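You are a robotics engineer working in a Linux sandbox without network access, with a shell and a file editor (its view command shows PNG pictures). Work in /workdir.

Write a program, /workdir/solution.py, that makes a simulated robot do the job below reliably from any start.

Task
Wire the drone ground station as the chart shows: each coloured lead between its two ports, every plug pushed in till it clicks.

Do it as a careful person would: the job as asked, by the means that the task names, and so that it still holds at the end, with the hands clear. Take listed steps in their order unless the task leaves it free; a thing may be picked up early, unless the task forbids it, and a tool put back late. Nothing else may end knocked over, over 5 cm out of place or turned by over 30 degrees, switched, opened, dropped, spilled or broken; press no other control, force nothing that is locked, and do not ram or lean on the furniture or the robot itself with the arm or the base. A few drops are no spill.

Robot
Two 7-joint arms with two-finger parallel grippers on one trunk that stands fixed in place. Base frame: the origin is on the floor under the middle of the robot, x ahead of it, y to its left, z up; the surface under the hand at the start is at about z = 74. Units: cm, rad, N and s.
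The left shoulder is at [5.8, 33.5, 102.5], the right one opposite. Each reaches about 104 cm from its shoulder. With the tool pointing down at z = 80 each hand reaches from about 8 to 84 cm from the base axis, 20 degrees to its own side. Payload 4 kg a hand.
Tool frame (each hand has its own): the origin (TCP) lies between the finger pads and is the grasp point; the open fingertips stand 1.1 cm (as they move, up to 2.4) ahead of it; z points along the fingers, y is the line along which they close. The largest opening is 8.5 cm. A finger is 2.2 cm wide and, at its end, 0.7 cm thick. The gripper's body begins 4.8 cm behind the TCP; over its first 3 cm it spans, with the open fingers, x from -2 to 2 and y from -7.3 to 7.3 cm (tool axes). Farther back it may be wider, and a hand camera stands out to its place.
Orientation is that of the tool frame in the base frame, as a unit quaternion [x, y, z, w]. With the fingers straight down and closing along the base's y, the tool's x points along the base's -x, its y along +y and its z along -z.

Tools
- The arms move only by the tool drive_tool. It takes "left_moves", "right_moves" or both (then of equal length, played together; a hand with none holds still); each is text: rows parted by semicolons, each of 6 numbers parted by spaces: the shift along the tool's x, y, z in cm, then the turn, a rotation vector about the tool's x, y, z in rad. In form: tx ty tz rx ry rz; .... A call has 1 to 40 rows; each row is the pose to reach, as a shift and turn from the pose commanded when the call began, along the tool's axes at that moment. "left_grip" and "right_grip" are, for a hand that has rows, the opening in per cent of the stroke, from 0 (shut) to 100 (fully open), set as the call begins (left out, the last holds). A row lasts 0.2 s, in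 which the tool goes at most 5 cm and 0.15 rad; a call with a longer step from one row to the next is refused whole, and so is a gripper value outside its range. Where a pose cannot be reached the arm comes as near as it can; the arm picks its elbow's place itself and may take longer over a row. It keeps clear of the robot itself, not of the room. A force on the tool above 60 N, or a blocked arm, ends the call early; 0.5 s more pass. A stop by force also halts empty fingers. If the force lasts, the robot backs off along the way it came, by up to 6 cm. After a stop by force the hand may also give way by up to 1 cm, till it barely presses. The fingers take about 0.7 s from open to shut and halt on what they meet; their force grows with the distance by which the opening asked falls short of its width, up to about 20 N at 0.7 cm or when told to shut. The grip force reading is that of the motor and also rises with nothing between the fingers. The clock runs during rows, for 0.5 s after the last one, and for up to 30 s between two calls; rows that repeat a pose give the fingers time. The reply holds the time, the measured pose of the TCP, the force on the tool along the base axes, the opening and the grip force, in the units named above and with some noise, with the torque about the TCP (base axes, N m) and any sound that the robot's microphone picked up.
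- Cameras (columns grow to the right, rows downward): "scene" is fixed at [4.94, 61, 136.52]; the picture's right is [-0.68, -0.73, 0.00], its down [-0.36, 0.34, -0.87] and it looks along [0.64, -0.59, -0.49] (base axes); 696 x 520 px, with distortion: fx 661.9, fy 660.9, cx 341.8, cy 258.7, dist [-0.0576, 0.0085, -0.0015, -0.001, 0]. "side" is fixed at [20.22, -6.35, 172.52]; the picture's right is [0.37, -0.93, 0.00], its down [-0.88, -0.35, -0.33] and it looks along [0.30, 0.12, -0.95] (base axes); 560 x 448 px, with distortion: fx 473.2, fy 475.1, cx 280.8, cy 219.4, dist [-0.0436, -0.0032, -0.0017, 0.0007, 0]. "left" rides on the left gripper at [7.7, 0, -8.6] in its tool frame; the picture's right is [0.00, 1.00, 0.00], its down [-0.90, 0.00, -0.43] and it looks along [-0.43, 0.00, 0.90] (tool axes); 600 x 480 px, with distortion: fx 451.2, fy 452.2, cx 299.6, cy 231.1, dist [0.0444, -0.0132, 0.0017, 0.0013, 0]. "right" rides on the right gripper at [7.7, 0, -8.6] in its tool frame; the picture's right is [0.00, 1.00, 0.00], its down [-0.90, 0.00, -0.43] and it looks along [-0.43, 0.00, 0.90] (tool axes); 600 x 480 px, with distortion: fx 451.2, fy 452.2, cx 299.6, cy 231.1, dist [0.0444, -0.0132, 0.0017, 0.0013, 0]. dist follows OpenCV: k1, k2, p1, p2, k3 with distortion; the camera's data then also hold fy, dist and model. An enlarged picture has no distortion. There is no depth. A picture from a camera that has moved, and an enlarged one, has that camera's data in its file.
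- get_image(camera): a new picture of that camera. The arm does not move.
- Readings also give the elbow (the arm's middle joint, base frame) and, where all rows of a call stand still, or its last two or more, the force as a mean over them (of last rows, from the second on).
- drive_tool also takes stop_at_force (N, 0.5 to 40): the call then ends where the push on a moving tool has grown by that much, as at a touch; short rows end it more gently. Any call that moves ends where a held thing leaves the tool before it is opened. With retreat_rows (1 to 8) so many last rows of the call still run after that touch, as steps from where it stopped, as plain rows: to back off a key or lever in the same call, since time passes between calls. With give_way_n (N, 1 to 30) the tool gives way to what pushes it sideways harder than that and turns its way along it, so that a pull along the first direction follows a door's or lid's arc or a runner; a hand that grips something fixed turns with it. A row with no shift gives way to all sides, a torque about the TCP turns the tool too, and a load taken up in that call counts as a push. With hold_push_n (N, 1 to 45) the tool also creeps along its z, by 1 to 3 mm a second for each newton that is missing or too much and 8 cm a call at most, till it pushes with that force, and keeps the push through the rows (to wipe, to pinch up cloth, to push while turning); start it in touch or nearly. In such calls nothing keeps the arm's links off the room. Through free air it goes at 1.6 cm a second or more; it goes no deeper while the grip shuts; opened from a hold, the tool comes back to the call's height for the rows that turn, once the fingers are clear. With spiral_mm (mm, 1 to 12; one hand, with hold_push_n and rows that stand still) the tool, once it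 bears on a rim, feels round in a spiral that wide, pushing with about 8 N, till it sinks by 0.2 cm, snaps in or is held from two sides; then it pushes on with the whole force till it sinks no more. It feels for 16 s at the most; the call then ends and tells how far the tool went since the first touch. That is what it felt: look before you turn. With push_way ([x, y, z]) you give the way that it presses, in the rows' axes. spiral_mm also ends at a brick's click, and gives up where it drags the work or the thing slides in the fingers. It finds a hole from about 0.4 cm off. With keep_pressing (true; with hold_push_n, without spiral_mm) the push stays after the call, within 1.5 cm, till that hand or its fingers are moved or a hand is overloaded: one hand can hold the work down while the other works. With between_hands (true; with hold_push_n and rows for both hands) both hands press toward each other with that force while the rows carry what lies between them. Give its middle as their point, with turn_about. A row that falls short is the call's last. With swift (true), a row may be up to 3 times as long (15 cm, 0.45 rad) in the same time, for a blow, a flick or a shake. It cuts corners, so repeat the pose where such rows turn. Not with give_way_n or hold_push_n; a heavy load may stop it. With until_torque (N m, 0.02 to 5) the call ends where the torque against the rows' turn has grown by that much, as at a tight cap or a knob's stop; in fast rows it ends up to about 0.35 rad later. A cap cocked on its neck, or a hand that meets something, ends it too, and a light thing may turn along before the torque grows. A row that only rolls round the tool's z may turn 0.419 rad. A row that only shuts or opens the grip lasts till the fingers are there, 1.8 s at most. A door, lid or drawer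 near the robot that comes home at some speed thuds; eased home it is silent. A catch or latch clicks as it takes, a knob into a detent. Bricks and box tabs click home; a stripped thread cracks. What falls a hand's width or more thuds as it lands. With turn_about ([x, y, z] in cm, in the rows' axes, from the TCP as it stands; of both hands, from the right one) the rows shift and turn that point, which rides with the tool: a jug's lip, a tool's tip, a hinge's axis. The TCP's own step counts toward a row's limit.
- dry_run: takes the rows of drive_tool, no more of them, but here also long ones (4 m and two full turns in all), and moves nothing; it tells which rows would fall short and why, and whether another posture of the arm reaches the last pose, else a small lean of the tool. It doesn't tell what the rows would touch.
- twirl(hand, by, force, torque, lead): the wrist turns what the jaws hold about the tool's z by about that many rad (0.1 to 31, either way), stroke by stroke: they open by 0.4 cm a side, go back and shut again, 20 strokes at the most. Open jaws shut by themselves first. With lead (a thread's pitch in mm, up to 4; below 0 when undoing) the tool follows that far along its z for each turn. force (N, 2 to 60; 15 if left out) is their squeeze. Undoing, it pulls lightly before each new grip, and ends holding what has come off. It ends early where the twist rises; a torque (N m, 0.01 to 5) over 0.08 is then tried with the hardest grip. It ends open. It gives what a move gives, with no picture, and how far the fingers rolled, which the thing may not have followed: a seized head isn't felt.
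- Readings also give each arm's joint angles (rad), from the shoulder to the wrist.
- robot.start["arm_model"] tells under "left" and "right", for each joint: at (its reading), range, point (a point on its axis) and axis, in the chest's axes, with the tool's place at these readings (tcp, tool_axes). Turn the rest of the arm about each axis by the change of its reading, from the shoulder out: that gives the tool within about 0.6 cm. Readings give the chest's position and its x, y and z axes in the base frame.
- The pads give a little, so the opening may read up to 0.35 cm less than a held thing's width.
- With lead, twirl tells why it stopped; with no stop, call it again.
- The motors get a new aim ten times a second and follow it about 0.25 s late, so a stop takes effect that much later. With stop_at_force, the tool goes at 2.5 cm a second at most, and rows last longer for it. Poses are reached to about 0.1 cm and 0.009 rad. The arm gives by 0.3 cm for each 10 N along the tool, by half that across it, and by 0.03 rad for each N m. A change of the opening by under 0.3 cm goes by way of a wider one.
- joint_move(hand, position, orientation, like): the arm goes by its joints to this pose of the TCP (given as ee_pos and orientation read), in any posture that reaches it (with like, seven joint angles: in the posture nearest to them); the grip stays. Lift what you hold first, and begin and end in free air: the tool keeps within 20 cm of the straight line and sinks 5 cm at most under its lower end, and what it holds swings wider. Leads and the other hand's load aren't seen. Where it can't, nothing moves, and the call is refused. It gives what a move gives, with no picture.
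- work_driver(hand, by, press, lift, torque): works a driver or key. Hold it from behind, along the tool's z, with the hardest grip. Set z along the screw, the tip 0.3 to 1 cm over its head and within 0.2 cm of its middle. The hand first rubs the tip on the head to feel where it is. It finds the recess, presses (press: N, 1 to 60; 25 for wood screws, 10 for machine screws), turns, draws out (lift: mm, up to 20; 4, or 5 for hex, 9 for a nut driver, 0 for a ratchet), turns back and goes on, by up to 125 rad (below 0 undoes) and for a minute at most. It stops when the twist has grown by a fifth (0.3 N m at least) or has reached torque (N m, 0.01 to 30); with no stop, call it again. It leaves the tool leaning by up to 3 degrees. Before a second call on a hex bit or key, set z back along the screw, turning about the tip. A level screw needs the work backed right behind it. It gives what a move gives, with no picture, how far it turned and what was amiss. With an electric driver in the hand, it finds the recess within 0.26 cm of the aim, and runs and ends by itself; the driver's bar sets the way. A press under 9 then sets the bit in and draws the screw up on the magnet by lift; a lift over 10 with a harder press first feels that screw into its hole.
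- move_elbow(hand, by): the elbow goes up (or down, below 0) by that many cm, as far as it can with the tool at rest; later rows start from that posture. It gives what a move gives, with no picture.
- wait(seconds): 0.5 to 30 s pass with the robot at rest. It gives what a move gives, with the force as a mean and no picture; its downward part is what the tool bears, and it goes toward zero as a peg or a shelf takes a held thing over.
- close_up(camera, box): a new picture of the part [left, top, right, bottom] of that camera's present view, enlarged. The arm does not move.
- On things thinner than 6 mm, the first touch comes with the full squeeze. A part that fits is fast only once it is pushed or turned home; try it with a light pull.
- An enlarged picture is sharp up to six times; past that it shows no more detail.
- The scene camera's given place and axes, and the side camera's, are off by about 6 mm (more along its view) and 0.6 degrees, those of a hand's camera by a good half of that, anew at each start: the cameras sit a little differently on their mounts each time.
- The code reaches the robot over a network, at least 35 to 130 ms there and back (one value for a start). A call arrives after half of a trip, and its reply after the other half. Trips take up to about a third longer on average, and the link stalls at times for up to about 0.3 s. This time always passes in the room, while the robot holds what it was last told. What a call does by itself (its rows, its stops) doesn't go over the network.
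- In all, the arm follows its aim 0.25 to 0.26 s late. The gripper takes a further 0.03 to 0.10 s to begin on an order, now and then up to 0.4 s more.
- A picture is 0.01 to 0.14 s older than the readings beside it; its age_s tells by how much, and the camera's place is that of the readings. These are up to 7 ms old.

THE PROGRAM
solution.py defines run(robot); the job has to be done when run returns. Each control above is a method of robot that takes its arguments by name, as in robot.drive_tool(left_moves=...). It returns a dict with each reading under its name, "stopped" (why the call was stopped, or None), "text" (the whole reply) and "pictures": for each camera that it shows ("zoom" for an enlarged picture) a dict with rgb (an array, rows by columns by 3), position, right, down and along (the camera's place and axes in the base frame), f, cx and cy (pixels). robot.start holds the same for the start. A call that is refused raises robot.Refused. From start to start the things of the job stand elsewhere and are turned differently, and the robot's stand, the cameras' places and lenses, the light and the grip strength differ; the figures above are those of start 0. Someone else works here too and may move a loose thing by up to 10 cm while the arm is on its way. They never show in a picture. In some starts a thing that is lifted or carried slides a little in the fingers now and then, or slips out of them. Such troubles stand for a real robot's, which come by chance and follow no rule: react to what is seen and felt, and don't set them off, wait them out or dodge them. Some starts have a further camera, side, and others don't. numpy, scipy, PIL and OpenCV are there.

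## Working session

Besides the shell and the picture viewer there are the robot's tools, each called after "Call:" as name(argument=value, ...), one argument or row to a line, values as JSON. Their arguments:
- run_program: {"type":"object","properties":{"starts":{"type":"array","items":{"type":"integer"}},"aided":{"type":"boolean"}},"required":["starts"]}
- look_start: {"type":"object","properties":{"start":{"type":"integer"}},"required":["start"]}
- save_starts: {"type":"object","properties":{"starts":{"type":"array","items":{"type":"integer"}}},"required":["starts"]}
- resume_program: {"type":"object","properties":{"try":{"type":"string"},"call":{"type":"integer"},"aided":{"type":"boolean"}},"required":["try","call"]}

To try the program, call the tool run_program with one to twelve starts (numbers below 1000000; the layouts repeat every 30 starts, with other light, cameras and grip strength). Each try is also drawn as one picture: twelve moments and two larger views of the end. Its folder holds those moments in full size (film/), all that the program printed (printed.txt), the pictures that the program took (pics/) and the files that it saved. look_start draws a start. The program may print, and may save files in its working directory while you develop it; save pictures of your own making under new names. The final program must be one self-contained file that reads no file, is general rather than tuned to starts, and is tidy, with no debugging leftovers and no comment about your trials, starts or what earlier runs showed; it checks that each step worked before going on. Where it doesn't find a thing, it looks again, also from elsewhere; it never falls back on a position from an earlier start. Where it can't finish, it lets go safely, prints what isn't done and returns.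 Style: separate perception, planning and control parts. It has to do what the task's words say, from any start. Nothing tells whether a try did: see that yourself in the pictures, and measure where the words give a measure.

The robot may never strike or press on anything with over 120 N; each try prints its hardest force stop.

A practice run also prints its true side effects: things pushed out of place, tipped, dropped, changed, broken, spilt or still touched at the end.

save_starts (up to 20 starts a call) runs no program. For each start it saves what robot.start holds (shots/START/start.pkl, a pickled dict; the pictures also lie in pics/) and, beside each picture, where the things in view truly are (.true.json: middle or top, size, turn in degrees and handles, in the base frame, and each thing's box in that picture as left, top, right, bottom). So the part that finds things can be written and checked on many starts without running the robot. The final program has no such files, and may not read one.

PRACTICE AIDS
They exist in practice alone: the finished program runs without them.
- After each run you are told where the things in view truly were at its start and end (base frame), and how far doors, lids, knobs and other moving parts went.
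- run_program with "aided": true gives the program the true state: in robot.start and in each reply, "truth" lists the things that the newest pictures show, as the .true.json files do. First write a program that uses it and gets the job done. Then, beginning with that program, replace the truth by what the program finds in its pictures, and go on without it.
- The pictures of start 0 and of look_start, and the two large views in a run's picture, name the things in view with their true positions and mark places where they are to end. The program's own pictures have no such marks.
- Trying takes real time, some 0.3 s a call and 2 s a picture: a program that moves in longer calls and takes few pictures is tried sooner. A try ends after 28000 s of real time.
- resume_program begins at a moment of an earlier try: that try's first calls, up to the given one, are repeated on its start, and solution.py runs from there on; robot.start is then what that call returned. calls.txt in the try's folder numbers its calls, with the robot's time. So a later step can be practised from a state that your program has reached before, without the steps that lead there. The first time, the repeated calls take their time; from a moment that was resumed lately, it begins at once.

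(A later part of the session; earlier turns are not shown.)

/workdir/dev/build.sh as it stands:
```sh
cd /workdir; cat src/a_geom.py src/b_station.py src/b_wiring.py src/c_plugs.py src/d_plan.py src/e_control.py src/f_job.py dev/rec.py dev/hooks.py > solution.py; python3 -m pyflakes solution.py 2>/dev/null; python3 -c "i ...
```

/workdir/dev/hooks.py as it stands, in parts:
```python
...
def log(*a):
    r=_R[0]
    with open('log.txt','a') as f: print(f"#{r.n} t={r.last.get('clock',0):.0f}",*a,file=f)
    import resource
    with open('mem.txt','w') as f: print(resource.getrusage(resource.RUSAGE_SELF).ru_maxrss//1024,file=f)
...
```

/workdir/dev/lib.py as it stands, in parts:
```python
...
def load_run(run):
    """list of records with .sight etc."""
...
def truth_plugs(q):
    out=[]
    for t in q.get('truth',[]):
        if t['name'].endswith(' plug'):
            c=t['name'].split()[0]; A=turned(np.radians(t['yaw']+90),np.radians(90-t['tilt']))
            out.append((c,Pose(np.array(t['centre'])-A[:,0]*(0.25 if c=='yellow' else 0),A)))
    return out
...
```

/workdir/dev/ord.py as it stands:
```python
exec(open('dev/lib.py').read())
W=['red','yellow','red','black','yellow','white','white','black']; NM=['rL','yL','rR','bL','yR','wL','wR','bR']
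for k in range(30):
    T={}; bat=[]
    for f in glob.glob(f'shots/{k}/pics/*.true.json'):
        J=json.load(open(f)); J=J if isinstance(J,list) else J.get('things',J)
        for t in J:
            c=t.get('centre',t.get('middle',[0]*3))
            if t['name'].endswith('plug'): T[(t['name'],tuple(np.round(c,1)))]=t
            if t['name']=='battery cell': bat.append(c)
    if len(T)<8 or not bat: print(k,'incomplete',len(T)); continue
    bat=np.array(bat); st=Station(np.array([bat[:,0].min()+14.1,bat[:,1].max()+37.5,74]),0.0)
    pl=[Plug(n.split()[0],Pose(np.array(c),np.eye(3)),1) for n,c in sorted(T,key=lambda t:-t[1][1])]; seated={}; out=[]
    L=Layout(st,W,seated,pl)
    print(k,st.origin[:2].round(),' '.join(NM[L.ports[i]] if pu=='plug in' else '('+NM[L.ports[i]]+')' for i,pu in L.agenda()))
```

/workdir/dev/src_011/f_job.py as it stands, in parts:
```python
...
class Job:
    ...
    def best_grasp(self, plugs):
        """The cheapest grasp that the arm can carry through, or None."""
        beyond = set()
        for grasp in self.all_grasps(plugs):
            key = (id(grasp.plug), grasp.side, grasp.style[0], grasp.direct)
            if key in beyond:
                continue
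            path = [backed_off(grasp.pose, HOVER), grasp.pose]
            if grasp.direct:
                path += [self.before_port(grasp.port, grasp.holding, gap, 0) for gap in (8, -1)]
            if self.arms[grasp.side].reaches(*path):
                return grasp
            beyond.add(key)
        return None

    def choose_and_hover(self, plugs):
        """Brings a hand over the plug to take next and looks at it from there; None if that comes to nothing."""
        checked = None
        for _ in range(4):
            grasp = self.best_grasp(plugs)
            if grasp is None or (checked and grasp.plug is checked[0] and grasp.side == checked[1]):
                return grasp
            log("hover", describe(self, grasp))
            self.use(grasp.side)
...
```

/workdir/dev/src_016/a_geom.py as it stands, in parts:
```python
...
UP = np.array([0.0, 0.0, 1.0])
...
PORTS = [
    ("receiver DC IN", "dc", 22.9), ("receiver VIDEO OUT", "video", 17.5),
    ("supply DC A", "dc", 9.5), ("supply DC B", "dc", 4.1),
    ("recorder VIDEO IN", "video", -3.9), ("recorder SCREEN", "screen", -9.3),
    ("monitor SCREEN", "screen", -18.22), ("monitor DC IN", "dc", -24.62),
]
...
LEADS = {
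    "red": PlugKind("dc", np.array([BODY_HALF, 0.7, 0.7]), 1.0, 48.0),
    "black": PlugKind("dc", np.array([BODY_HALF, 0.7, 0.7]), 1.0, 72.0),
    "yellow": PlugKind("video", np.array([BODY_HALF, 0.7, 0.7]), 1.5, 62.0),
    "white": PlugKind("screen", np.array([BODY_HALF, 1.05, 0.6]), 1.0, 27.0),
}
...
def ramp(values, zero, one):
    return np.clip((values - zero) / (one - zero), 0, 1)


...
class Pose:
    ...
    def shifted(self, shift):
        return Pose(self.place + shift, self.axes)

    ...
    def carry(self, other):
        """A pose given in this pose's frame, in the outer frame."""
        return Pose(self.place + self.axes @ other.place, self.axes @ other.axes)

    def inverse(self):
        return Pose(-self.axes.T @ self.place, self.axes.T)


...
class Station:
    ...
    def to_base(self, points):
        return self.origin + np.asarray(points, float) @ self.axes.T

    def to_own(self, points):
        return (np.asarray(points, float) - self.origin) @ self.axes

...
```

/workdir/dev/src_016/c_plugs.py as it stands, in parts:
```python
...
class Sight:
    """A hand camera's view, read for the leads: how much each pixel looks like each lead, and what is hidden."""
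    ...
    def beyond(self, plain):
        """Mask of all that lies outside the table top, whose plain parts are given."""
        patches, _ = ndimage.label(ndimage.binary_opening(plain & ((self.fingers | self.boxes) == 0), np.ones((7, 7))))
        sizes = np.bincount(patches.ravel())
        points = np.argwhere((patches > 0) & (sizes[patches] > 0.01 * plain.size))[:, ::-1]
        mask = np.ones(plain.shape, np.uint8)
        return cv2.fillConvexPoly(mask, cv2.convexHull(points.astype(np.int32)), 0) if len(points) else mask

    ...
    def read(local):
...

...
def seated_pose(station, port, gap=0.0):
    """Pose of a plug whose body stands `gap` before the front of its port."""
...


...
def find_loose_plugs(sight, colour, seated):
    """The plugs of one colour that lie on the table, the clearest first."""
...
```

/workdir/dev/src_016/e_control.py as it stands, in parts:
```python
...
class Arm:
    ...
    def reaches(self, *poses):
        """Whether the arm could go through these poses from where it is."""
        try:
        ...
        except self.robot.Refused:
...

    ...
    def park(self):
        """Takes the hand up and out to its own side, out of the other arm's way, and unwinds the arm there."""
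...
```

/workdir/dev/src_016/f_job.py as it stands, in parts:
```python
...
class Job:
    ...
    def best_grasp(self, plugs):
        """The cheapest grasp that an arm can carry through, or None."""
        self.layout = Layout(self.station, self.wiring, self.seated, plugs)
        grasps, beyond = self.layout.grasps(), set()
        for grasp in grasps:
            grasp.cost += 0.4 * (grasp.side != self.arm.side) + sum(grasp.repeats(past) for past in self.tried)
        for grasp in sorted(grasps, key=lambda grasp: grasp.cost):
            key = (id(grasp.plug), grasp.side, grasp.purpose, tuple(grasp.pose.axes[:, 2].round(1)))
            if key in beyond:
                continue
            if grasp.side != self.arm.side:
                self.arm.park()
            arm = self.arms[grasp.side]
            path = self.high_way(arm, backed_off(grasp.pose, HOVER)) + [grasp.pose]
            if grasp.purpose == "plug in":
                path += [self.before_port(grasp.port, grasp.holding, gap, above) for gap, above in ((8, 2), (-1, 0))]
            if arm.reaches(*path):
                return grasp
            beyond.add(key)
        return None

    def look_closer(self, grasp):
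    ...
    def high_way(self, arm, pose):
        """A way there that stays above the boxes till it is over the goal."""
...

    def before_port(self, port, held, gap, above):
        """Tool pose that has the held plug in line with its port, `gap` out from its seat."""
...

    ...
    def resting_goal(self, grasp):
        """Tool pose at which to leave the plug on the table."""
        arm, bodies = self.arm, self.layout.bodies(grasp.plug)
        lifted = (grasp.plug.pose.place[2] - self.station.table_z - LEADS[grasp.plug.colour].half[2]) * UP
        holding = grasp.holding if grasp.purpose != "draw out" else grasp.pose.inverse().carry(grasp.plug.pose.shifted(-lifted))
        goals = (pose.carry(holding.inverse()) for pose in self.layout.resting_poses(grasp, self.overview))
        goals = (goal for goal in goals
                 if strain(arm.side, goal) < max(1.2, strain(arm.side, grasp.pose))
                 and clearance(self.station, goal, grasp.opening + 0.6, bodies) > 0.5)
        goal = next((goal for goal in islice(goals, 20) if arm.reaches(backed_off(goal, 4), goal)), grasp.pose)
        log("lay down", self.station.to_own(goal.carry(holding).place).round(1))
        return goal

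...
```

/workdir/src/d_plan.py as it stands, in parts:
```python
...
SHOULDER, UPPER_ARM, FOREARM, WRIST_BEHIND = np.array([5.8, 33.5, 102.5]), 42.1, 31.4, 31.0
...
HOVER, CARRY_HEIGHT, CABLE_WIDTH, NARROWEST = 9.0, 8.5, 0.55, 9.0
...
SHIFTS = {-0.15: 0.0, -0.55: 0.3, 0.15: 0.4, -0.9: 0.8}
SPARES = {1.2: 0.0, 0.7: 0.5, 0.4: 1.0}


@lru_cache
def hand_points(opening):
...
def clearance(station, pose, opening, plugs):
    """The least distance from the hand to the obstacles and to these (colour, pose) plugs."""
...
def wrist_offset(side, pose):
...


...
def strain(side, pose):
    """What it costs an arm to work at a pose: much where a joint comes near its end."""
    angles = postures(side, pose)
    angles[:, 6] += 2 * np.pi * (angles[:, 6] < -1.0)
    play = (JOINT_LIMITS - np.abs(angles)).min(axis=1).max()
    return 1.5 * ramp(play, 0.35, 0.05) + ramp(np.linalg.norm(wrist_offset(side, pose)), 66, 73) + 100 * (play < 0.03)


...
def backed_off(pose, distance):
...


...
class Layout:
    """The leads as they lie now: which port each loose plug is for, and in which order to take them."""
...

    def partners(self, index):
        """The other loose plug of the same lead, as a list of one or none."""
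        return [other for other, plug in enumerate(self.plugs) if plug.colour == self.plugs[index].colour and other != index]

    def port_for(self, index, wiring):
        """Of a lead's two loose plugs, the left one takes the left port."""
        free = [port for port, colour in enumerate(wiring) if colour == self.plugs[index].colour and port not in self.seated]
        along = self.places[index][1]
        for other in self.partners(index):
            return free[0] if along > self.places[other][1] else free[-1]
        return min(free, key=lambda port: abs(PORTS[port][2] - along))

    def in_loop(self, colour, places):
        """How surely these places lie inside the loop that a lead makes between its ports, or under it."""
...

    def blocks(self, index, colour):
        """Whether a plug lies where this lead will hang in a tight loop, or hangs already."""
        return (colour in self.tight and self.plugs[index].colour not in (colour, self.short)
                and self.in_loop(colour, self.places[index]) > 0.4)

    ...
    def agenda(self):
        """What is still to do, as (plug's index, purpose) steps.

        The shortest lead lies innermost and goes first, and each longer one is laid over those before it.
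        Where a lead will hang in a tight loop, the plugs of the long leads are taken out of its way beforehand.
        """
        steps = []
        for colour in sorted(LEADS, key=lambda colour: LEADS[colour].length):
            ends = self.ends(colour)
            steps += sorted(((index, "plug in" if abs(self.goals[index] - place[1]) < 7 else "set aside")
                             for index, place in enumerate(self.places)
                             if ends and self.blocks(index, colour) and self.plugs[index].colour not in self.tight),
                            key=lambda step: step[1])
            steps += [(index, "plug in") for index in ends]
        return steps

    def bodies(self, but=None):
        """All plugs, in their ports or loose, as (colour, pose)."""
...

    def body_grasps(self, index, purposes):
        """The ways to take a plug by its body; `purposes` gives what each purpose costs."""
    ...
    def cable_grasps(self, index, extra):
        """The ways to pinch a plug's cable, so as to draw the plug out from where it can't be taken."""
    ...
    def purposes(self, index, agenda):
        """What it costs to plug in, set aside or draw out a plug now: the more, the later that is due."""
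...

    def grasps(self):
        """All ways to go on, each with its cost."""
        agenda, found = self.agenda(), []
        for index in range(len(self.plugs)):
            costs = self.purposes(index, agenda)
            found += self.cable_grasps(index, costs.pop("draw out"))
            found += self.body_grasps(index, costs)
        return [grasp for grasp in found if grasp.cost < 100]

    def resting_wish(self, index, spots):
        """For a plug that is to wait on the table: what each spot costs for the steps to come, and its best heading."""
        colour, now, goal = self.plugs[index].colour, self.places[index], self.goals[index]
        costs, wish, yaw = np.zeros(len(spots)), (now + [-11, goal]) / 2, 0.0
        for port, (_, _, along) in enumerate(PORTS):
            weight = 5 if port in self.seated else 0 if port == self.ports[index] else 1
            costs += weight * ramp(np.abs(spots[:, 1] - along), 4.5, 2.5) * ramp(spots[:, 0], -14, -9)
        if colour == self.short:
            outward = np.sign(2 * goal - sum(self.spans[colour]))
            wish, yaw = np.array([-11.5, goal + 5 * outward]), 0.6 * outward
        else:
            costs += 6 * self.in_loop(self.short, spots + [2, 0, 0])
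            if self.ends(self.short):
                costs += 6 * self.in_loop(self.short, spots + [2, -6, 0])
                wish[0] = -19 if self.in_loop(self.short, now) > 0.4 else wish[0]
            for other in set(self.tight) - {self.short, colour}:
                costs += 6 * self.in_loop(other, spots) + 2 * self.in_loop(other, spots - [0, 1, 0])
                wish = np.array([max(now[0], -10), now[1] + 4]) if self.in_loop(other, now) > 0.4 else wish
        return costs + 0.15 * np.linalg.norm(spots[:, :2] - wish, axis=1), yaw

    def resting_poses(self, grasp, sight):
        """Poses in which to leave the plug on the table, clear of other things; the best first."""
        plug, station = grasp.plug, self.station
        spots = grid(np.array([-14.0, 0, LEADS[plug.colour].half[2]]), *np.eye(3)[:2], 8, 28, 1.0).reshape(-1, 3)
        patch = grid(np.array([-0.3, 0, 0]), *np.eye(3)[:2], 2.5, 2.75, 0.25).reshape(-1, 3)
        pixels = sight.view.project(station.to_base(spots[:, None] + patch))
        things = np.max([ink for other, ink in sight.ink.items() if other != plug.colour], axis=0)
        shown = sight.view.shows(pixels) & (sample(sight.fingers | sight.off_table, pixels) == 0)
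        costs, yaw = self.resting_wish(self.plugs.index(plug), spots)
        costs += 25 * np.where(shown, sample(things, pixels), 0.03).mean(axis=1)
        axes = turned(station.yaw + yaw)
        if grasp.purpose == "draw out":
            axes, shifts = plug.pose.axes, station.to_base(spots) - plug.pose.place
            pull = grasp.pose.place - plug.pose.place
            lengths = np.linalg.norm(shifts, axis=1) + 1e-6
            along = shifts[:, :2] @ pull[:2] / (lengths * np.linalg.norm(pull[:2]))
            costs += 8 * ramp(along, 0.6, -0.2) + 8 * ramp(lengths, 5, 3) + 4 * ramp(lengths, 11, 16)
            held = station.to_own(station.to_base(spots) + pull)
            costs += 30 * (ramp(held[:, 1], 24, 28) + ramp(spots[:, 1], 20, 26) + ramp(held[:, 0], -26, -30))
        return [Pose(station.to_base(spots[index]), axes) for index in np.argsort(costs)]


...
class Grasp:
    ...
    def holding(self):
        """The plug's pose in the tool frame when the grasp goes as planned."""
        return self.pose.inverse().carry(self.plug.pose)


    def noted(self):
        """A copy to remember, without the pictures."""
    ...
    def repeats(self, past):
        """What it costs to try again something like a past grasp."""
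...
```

View /workdir/dev/m.png

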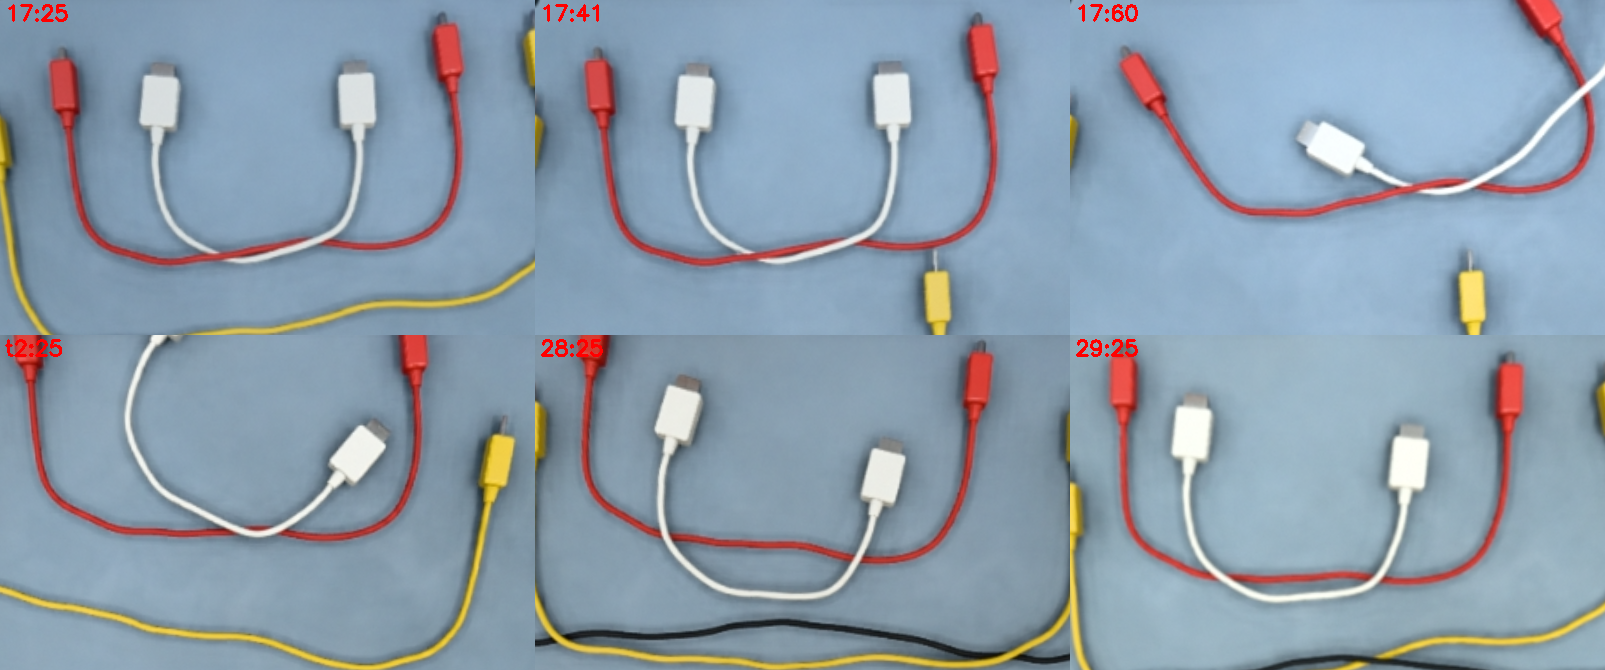

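```bash
cd /workdir; mkdir -p dev/src_017 && cp src/* dev/src_017/ && python3 - <<'E'
import re
p='src/d_plan.py'; s=open(p).read()
def rep(a,b):
    global s
    assert s.count(a)==1,(s.count(a),a)
    s=s.replace(a,b)
rep('''    return 1.5 * ramp(play, 0.35, 0.05) + ramp(np.linalg.norm(wrist_offset(side, pose)), 66, 73) + 100 * (play < 0.03)
''','''    span = np.linalg.norm(wrist_offset(side, pose))
    return 1.5 * ramp(play, 0.35, 0.05) + ramp(span, 66, 73) + 100 * (play < 0.03 or span > UPPER_ARM + FOREARM)
''')
rep('''        """Of a lead's two loose plugs, the left one takes the left port."""
        free = [port for port, colour in enumerate(wiring) if colour == self.plugs[index].colour and port not in self.seated]
        along = self.places[index][1]
        for other in self.partners(index):
            return free[0] if along > self.places[other][1] else free[-1]
        return min(free, key=lambda port: abs(PORTS[port][2] - along))
''','''        """Of a lead's two loose plugs the left one takes the left port; one seen alone takes that on its side."""
        colour = self.plugs[index].colour
        free = [port for port, wired in enumerate(wiring) if wired == colour and port not in self.seated]
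        others = [self.places[other][1] for other, plug in enumerate(self.plugs) if plug.colour == colour and other != index]
        return free[0] if self.places[index][1] > sum(others) else free[-1]
''')
rep('''    def partners(self, index):
        """The other loose plug of the same lead, as a list of one or none."""
        return [other for other, plug in enumerate(self.plugs) if plug.colour == self.plugs[index].colour and other != index]

''','')
rep('''    def blocks(self, index, colour):''','''    def in_short_lead(self, places):
        """How surely these places lie between the two loose ends of the shortest lead, which would drag them along."""
        ends = np.array([self.places[end] for end in self.ends(self.short)])
        x, y = np.moveaxis(np.asarray(places)[..., :2], -1, 0)
        if len(ends) < 2:
            return 0 * x
        (back, right), (_, left) = ends.min(axis=0), ends.max(axis=0)
        return ramp(np.minimum(y - right, left - y), -2.5, -0.5) * ramp(x - back, -7, -4)

    def blocks(self, index, colour):''')
rep('''        steps = []
        for colour in sorted(LEADS''','''        steps = [(index, "set aside") for index, plug in enumerate(self.plugs)
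                 if plug.colour != self.short and self.in_short_lead(self.places[index]) > 0.5]
        for colour in sorted(LEADS''')
rep('''        Where a lead will hang in a tight loop, the plugs of the long leads are taken out of its way beforehand.
''','''        Plugs that it would drag along, or that lie where a lead will hang in a tight loop, are taken away beforehand.
''')
rep('''    def grasps(self):
        """All ways to go on, each with its cost."""
        agenda, found = self.agenda(), []
        for index in range(len(self.plugs)):
            costs = self.purposes(index, agenda)
            found += self.cable_grasps(index, costs.pop("draw out"))
            found += self.body_grasps(index, costs)
        return [grasp for grasp in found if grasp.cost < 100]
''','''    def grasps(self, working_side, tried):
        """All ways to go on, the cheapest first. A change of arms costs a little, as does what was tried before."""
        agenda, waiting = self.agenda(), []
        dues = [(index, self.purposes(index, agenda)) for index in range(len(self.plugs))]
        for index, costs in sorted(dues, key=lambda due: min(due[1].values())):
            while waiting and waiting[0].cost < min(costs.values()):
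                yield waiting.pop(0)
            for grasp in (*self.cable_grasps(index, costs.pop("draw out")), *self.body_grasps(index, costs)):
                grasp.cost += 0.4 * (grasp.side != working_side) + sum(grasp.repeats(past) for past in tried)
                waiting += [grasp] * int(grasp.cost < 100)
            waiting.sort(key=lambda grasp: grasp.cost)
        yield from waiting
''')
rep('''                costs += 6 * self.in_loop(self.short, spots + [2, -6, 0])
                wish[0] = -19 if self.in_loop(self.short, now) > 0.4 else wish[0]
            for other in set(self.tight) - {self.short, colour}:
                costs += 6 * self.in_loop(other, spots) + 2 * self.in_loop(other, spots - [0, 1, 0])
''','''                costs += 6 * self.in_loop(self.short, spots + [2, -6, 0]) + 6 * self.in_short_lead(spots)
                wish[0] = -19 if max(self.in_loop(self.short, now), self.in_short_lead(now)) > 0.4 else wish[0]
            for other in set(self.tight) - {self.short, colour}:
                far_from_port = np.abs(spots[:, 1] - goal) > 5
                costs += far_from_port * (6 * self.in_loop(other, spots) + 2 * self.in_loop(other, spots - [0, 1, 0]))
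''')
rep('''    def resting_poses(self, grasp, sight):
        """Poses in which to leave the plug on the table, clear of other things; the best first."""
''','''    def resting_poses(self, grasp, sight, slack):
        """Poses in which to leave the plug on the table, from the best to those that cost `slack` more."""
''')
rep('''        return [Pose(station.to_base(spots[index]), axes) for index in np.argsort(costs)]
''','''        return [Pose(station.to_base(spots[index]), axes) for index in np.argsort(costs) if costs[index] < costs.min() + slack]

    def resting_goals(self, grasp, sight, slack=np.inf):
        """Tool poses at which the hand can leave the plug on the table; the best first."""
        plug = grasp.plug
        lifted = plug.pose.place[2] - self.station.table_z - LEADS[plug.colour].half[2]
        hand = plug.pose.shifted(-lifted * (grasp.purpose == "draw out") * UP).inverse().carry(grasp.pose)
        for pose in self.resting_poses(grasp, sight, slack):
            goal = pose.carry(hand)
            if (strain(grasp.side, goal) < max(1.2, strain(grasp.side, grasp.pose))
                    and clearance(self.station, goal, grasp.opening + 0.6, self.bodies(plug)) > 0.5):
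                yield goal
''')
rep('''self.plug.pose)


    def noted''','''self.plug.pose)

    def noted''')
open(p,'w').write(s)
p='src/f_job.py'; s=open(p).read()
rep('''        grasps, beyond = self.layout.grasps(), set()
        for grasp in grasps:
            grasp.cost += 0.4 * (grasp.side != self.arm.side) + sum(grasp.repeats(past) for past in self.tried)
        for grasp in sorted(grasps, key=lambda grasp: grasp.cost):
            key = (id(grasp.plug), grasp.side, grasp.purpose, tuple(grasp.pose.axes[:, 2].round(1)))
            if key in beyond:
                continue
            if grasp.side != self.arm.side:
                self.arm.park()
            arm = self.arms[grasp.side]
            path = self.high_way(arm, backed_off(grasp.pose, HOVER)) + [grasp.pose]
            if grasp.purpose == "plug in":
                path += [self.before_port(grasp.port, grasp.holding, gap, above) for gap, above in ((8, 2), (-1, 0))]
            if arm.reaches(*path):
                return grasp
            beyond.add(key)
        return None
''','''        beyond = set()
        for grasp in self.layout.grasps(self.arm.side, self.tried):
            key = (id(grasp.plug), grasp.side, grasp.purpose, tuple(grasp.pose.axes[:, 2].round(1)))
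            if key not in beyond and self.can_carry_out(grasp):
                return grasp
            beyond.add(key)
        return None

    def can_carry_out(self, grasp):
        """Whether its arm reaches the plug, and from there the port or a good place on the table."""
        if grasp.purpose == "plug in":
            goals = [self.before_port(grasp.port, grasp.holding, gap, above) for gap, above in ((8, 2), (-1, 0))]
        else:
            goals = list(islice(self.layout.resting_goals(grasp, self.overview, slack=2.0), 1))
        if not goals:
            return False
        if grasp.side != self.arm.side:
            self.arm.park()
        arm = self.arms[grasp.side]
        return arm.reaches(*self.high_way(arm, backed_off(grasp.pose, HOVER)), grasp.pose, *goals)
''')
rep('''        arm, bodies = self.arm, self.layout.bodies(grasp.plug)
        lifted = (grasp.plug.pose.place[2] - self.station.table_z - LEADS[grasp.plug.colour].half[2]) * UP
        holding = grasp.holding if grasp.purpose != "draw out" else grasp.pose.inverse().carry(grasp.plug.pose.shifted(-lifted))
        goals = (pose.carry(holding.inverse()) for pose in self.layout.resting_poses(grasp, self.overview))
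        goals = (goal for goal in goals
                 if strain(arm.side, goal) < max(1.2, strain(arm.side, grasp.pose))
                 and clearance(self.station, goal, grasp.opening + 0.6, bodies) > 0.5)
        goal = next((goal for goal in islice(goals, 20) if arm.reaches(backed_off(goal, 4), goal)), grasp.pose)
        log("lay down", self.station.to_own(goal.carry(holding).place).round(1))
''','''        goals = islice(self.layout.resting_goals(grasp, self.overview), 20)
        goal = next((goal for goal in goals if self.arm.reaches(backed_off(goal, 4), goal)), grasp.pose)
        log("lay down", self.station.to_own(goal.carry(grasp.holding).place).round(1))
''')
open(p,'w').write(s)
E
cat > dev/t9.py <<'E'
# offline planning on logged survey pictures: t9.py run:n,n
exec(open('dev/lib.py').read())
DBG=[]
W=['red','yellow','red','black','yellow','white','white','black']
for a in sys.argv[1:]:
    run,ns=a.split(':'); st,L=load_run(run)
    for n in map(int,ns.split(',')):
        q=L[n]; s=Sight(q['view'],st,q['w']); T=truth_plugs(q)
        seated={k:c for c,p in T for k in range(8) if np.linalg.norm(seated_pose(st,k).place-p.place)<0.6}
        pl=[p for c in LEADS for p in find_loose_plugs(s,c,seated)[:2-list(seated.values()).count(c)]]
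        t=time.time(); lay=Layout(st,W,seated,pl); G=lay.grasps('left',[]); print(run,n)
        seen=set()
        for g in G:
            k=(id(g.plug),g.purpose,g.side)
            if k in seen: continue
            seen.add(k)
            if len(seen)>3: break
            r=next(lay.resting_goals(g,s,2.0),None) if g.purpose!='plug in' else None
            print('   ',round(time.time()-t,1),g.plug.colour,st.to_own(g.plug.pose.place)[:2].round(1),g.port,g.side,g.purpose,g.style,round(g.cost,2),'rest',st.to_own(r.carry(g.holding).place)[:2].round() if r else '')
E
python3 dev/t9.py 017_start3:27,124 017_start13:25 017_start24:25 017_start17:79 017_start28:25; python3 dev/ord.py | cut -d']' -f2 | sort | uniq -c
```

```text
017_start3 27
    0.9 red [-4.6 -0.1] 0 left set aside (0.2, -0.15) 0.0 rest [-11.   9.]
    1.0 red [-4.6 -0.1] 0 right set aside (0.2, -0.15) 0.4 rest [-19.  11.]
    1.0 red [-4.6 -0.1] 0 left draw out (0.0, 2) 3.46 rest [-10.   9.]
017_start3 124
    0.8 black [-13.4  21.2] 3 right set aside (0.2, -0.15) 1.55 rest 
    0.9 black [-13.4  21.2] 3 left set aside (0.0, -0.15) 1.77 rest [-10.  28.]
    0.9 black [-13.4  21.2] 3 left draw out (0.45, 2) 4.14 rest [-22.   9.]
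017_start13 25
    0.8 yellow [-7.5  3.2] 1 left set aside (0.2, -0.15) 1.26 rest [-19.  13.]
    0.8 yellow [-7.5  3.2] 1 right set aside (0.2, -0.15) 1.66 rest [-19.  13.]
    0.9 yellow [-7.5  3.2] 1 left draw out (0.0, 2) 3.84 rest [-17.   5.]
017_start24 25
    0.7 yellow [-4.7  5.6] 1 left set aside (0.2, -0.15) 0.0 rest [-22.  13.]
    0.8 yellow [-4.7  5.6] 1 right set aside (0.2, -0.15) 0.4 rest [-22.  13.]
    0.8 yellow [-4.7  5.6] 1 left draw out (0.0, 2) 3.55 rest [-11.  15.]
017_start17 79
    0.8 yellow [-12.4  14.6] 1 left plug in (0.2, -0.15) 0.13 rest 
    0.8 yellow [-12.4  14.6] 1 right plug in (0.45, -0.15) 1.57 rest 
    0.8 yellow [-12.4  14.6] 1 left set aside (0.2, -0.15) 3.0 rest [-10.  18.]
017_start28 25
    0.8 yellow [-10.  -18.7] 4 left set aside (0.2, -0.15) 1.52 rest [-19. -13.]
    0.8 yellow [-10.  -18.7] 4 right set aside (0.2, -0.15) 1.92 rest [-19. -13.]
    0.9 yellow [-10.  -18.7] 4 left draw out (0.0, 2) 3.46 rest 
      1  (rL) (yR) wR wL yL (bL) rL rR yR yL bL bR
      1  (yL) wR wL (bL) rL rR yL yR bL bR
      1  (yL) wR wL (bL) rL rR yR yL bL bR
     18  (yR) wR wL yL (bL) rL rR yR yL bL bR
      4  bR (yR) wR wL yL (bL) rL rR yR yL bL bR
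      2  wR wL yL (bL) rL rR yR yL bL bR
      1 18 incomplete 0
      1 21 incomplete 0
      1 9 incomplete 0
```

```bash
cd /workdir; sed -i 's/resting_goals(grasp, self.overview, slack=2.0), 1))/resting_goals(grasp, self.overview, SLACKS[grasp.purpose]), 1))/' src/f_job.py && python3 - <<'E'
p='src/d_plan.py'; s=open(p).read()
s=s.replace('''SPARES = {1.2: 0.0, 0.7: 0.5, 0.4: 1.0}
''','''SPARES = {1.2: 0.0, 0.7: 0.5, 0.4: 1.0}
# How much worse than the best place on the table another one may be, for moving a plug there to be worth while.
SLACKS = {"set aside": 2.0, "draw out": 6.0}
''')
open(p,'w').write(s)
E
sh dev/build.sh; mkdir -p dev/src_018; cp src/* dev/src_018/; cat dev/sl.sh; cat dev/seq.py
```

```text
# short log
for r in "$@"; do echo "== $r"; grep -v "survey\|calibration\|picked\|hover\|push 22 True" runs/$r/log.txt | awk '!($3=="held" && $4>0.6)' | sed 's/ t=[0-9]*//; s/(\([-0-9.]*\), \([-0-9.]*\))/\1,\2/' | cut -c1-130; done
# one line per run: the picks
import sys,re,glob
NM=['rL','yL','rR','bL','yR','wL','wR','bR']
for run in sorted(glob.glob(f'runs/{sys.argv[1]}*'),key=lambda r:int(r.split('start')[1])):
    out=[]; hov=0
    for l in open(run+'/log.txt'):
        w=l.split()
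        if w[2]=='variant': out.append('['+w[3]+']')
        if w[2]=='hover': hov+=1
        if w[2]=='take':
            n=NM[int(re.search(r'->(\d)',l)[1])]; c=float(re.search(r'cost (\S+)',l)[1])
            out.append((f'({n})' if 'ASIDE' in l else f'<{n}>' if 'DRAW' in l else n)+(f'{c:.0f}' if c>2.5 else '')); pur='ASIDE' in l or 'DRAW' in l
        elif w[2]=='lay' and not pur: out[-1]+='!lay'
        elif w[2]=='pick': out[-1]+='!pick'
        elif w[2]=='lost': out[-1]+='!lost'
        elif w[2]=='push' and w[3]=='again': out.append('again'+w[4])
        elif w[2]=='push' and w[4]=='False': out[-1]+='!push'
        elif w[2]=='check': out.append('|')
    print(run.split('start')[1],f'h{hov}',' '.join(out))
```

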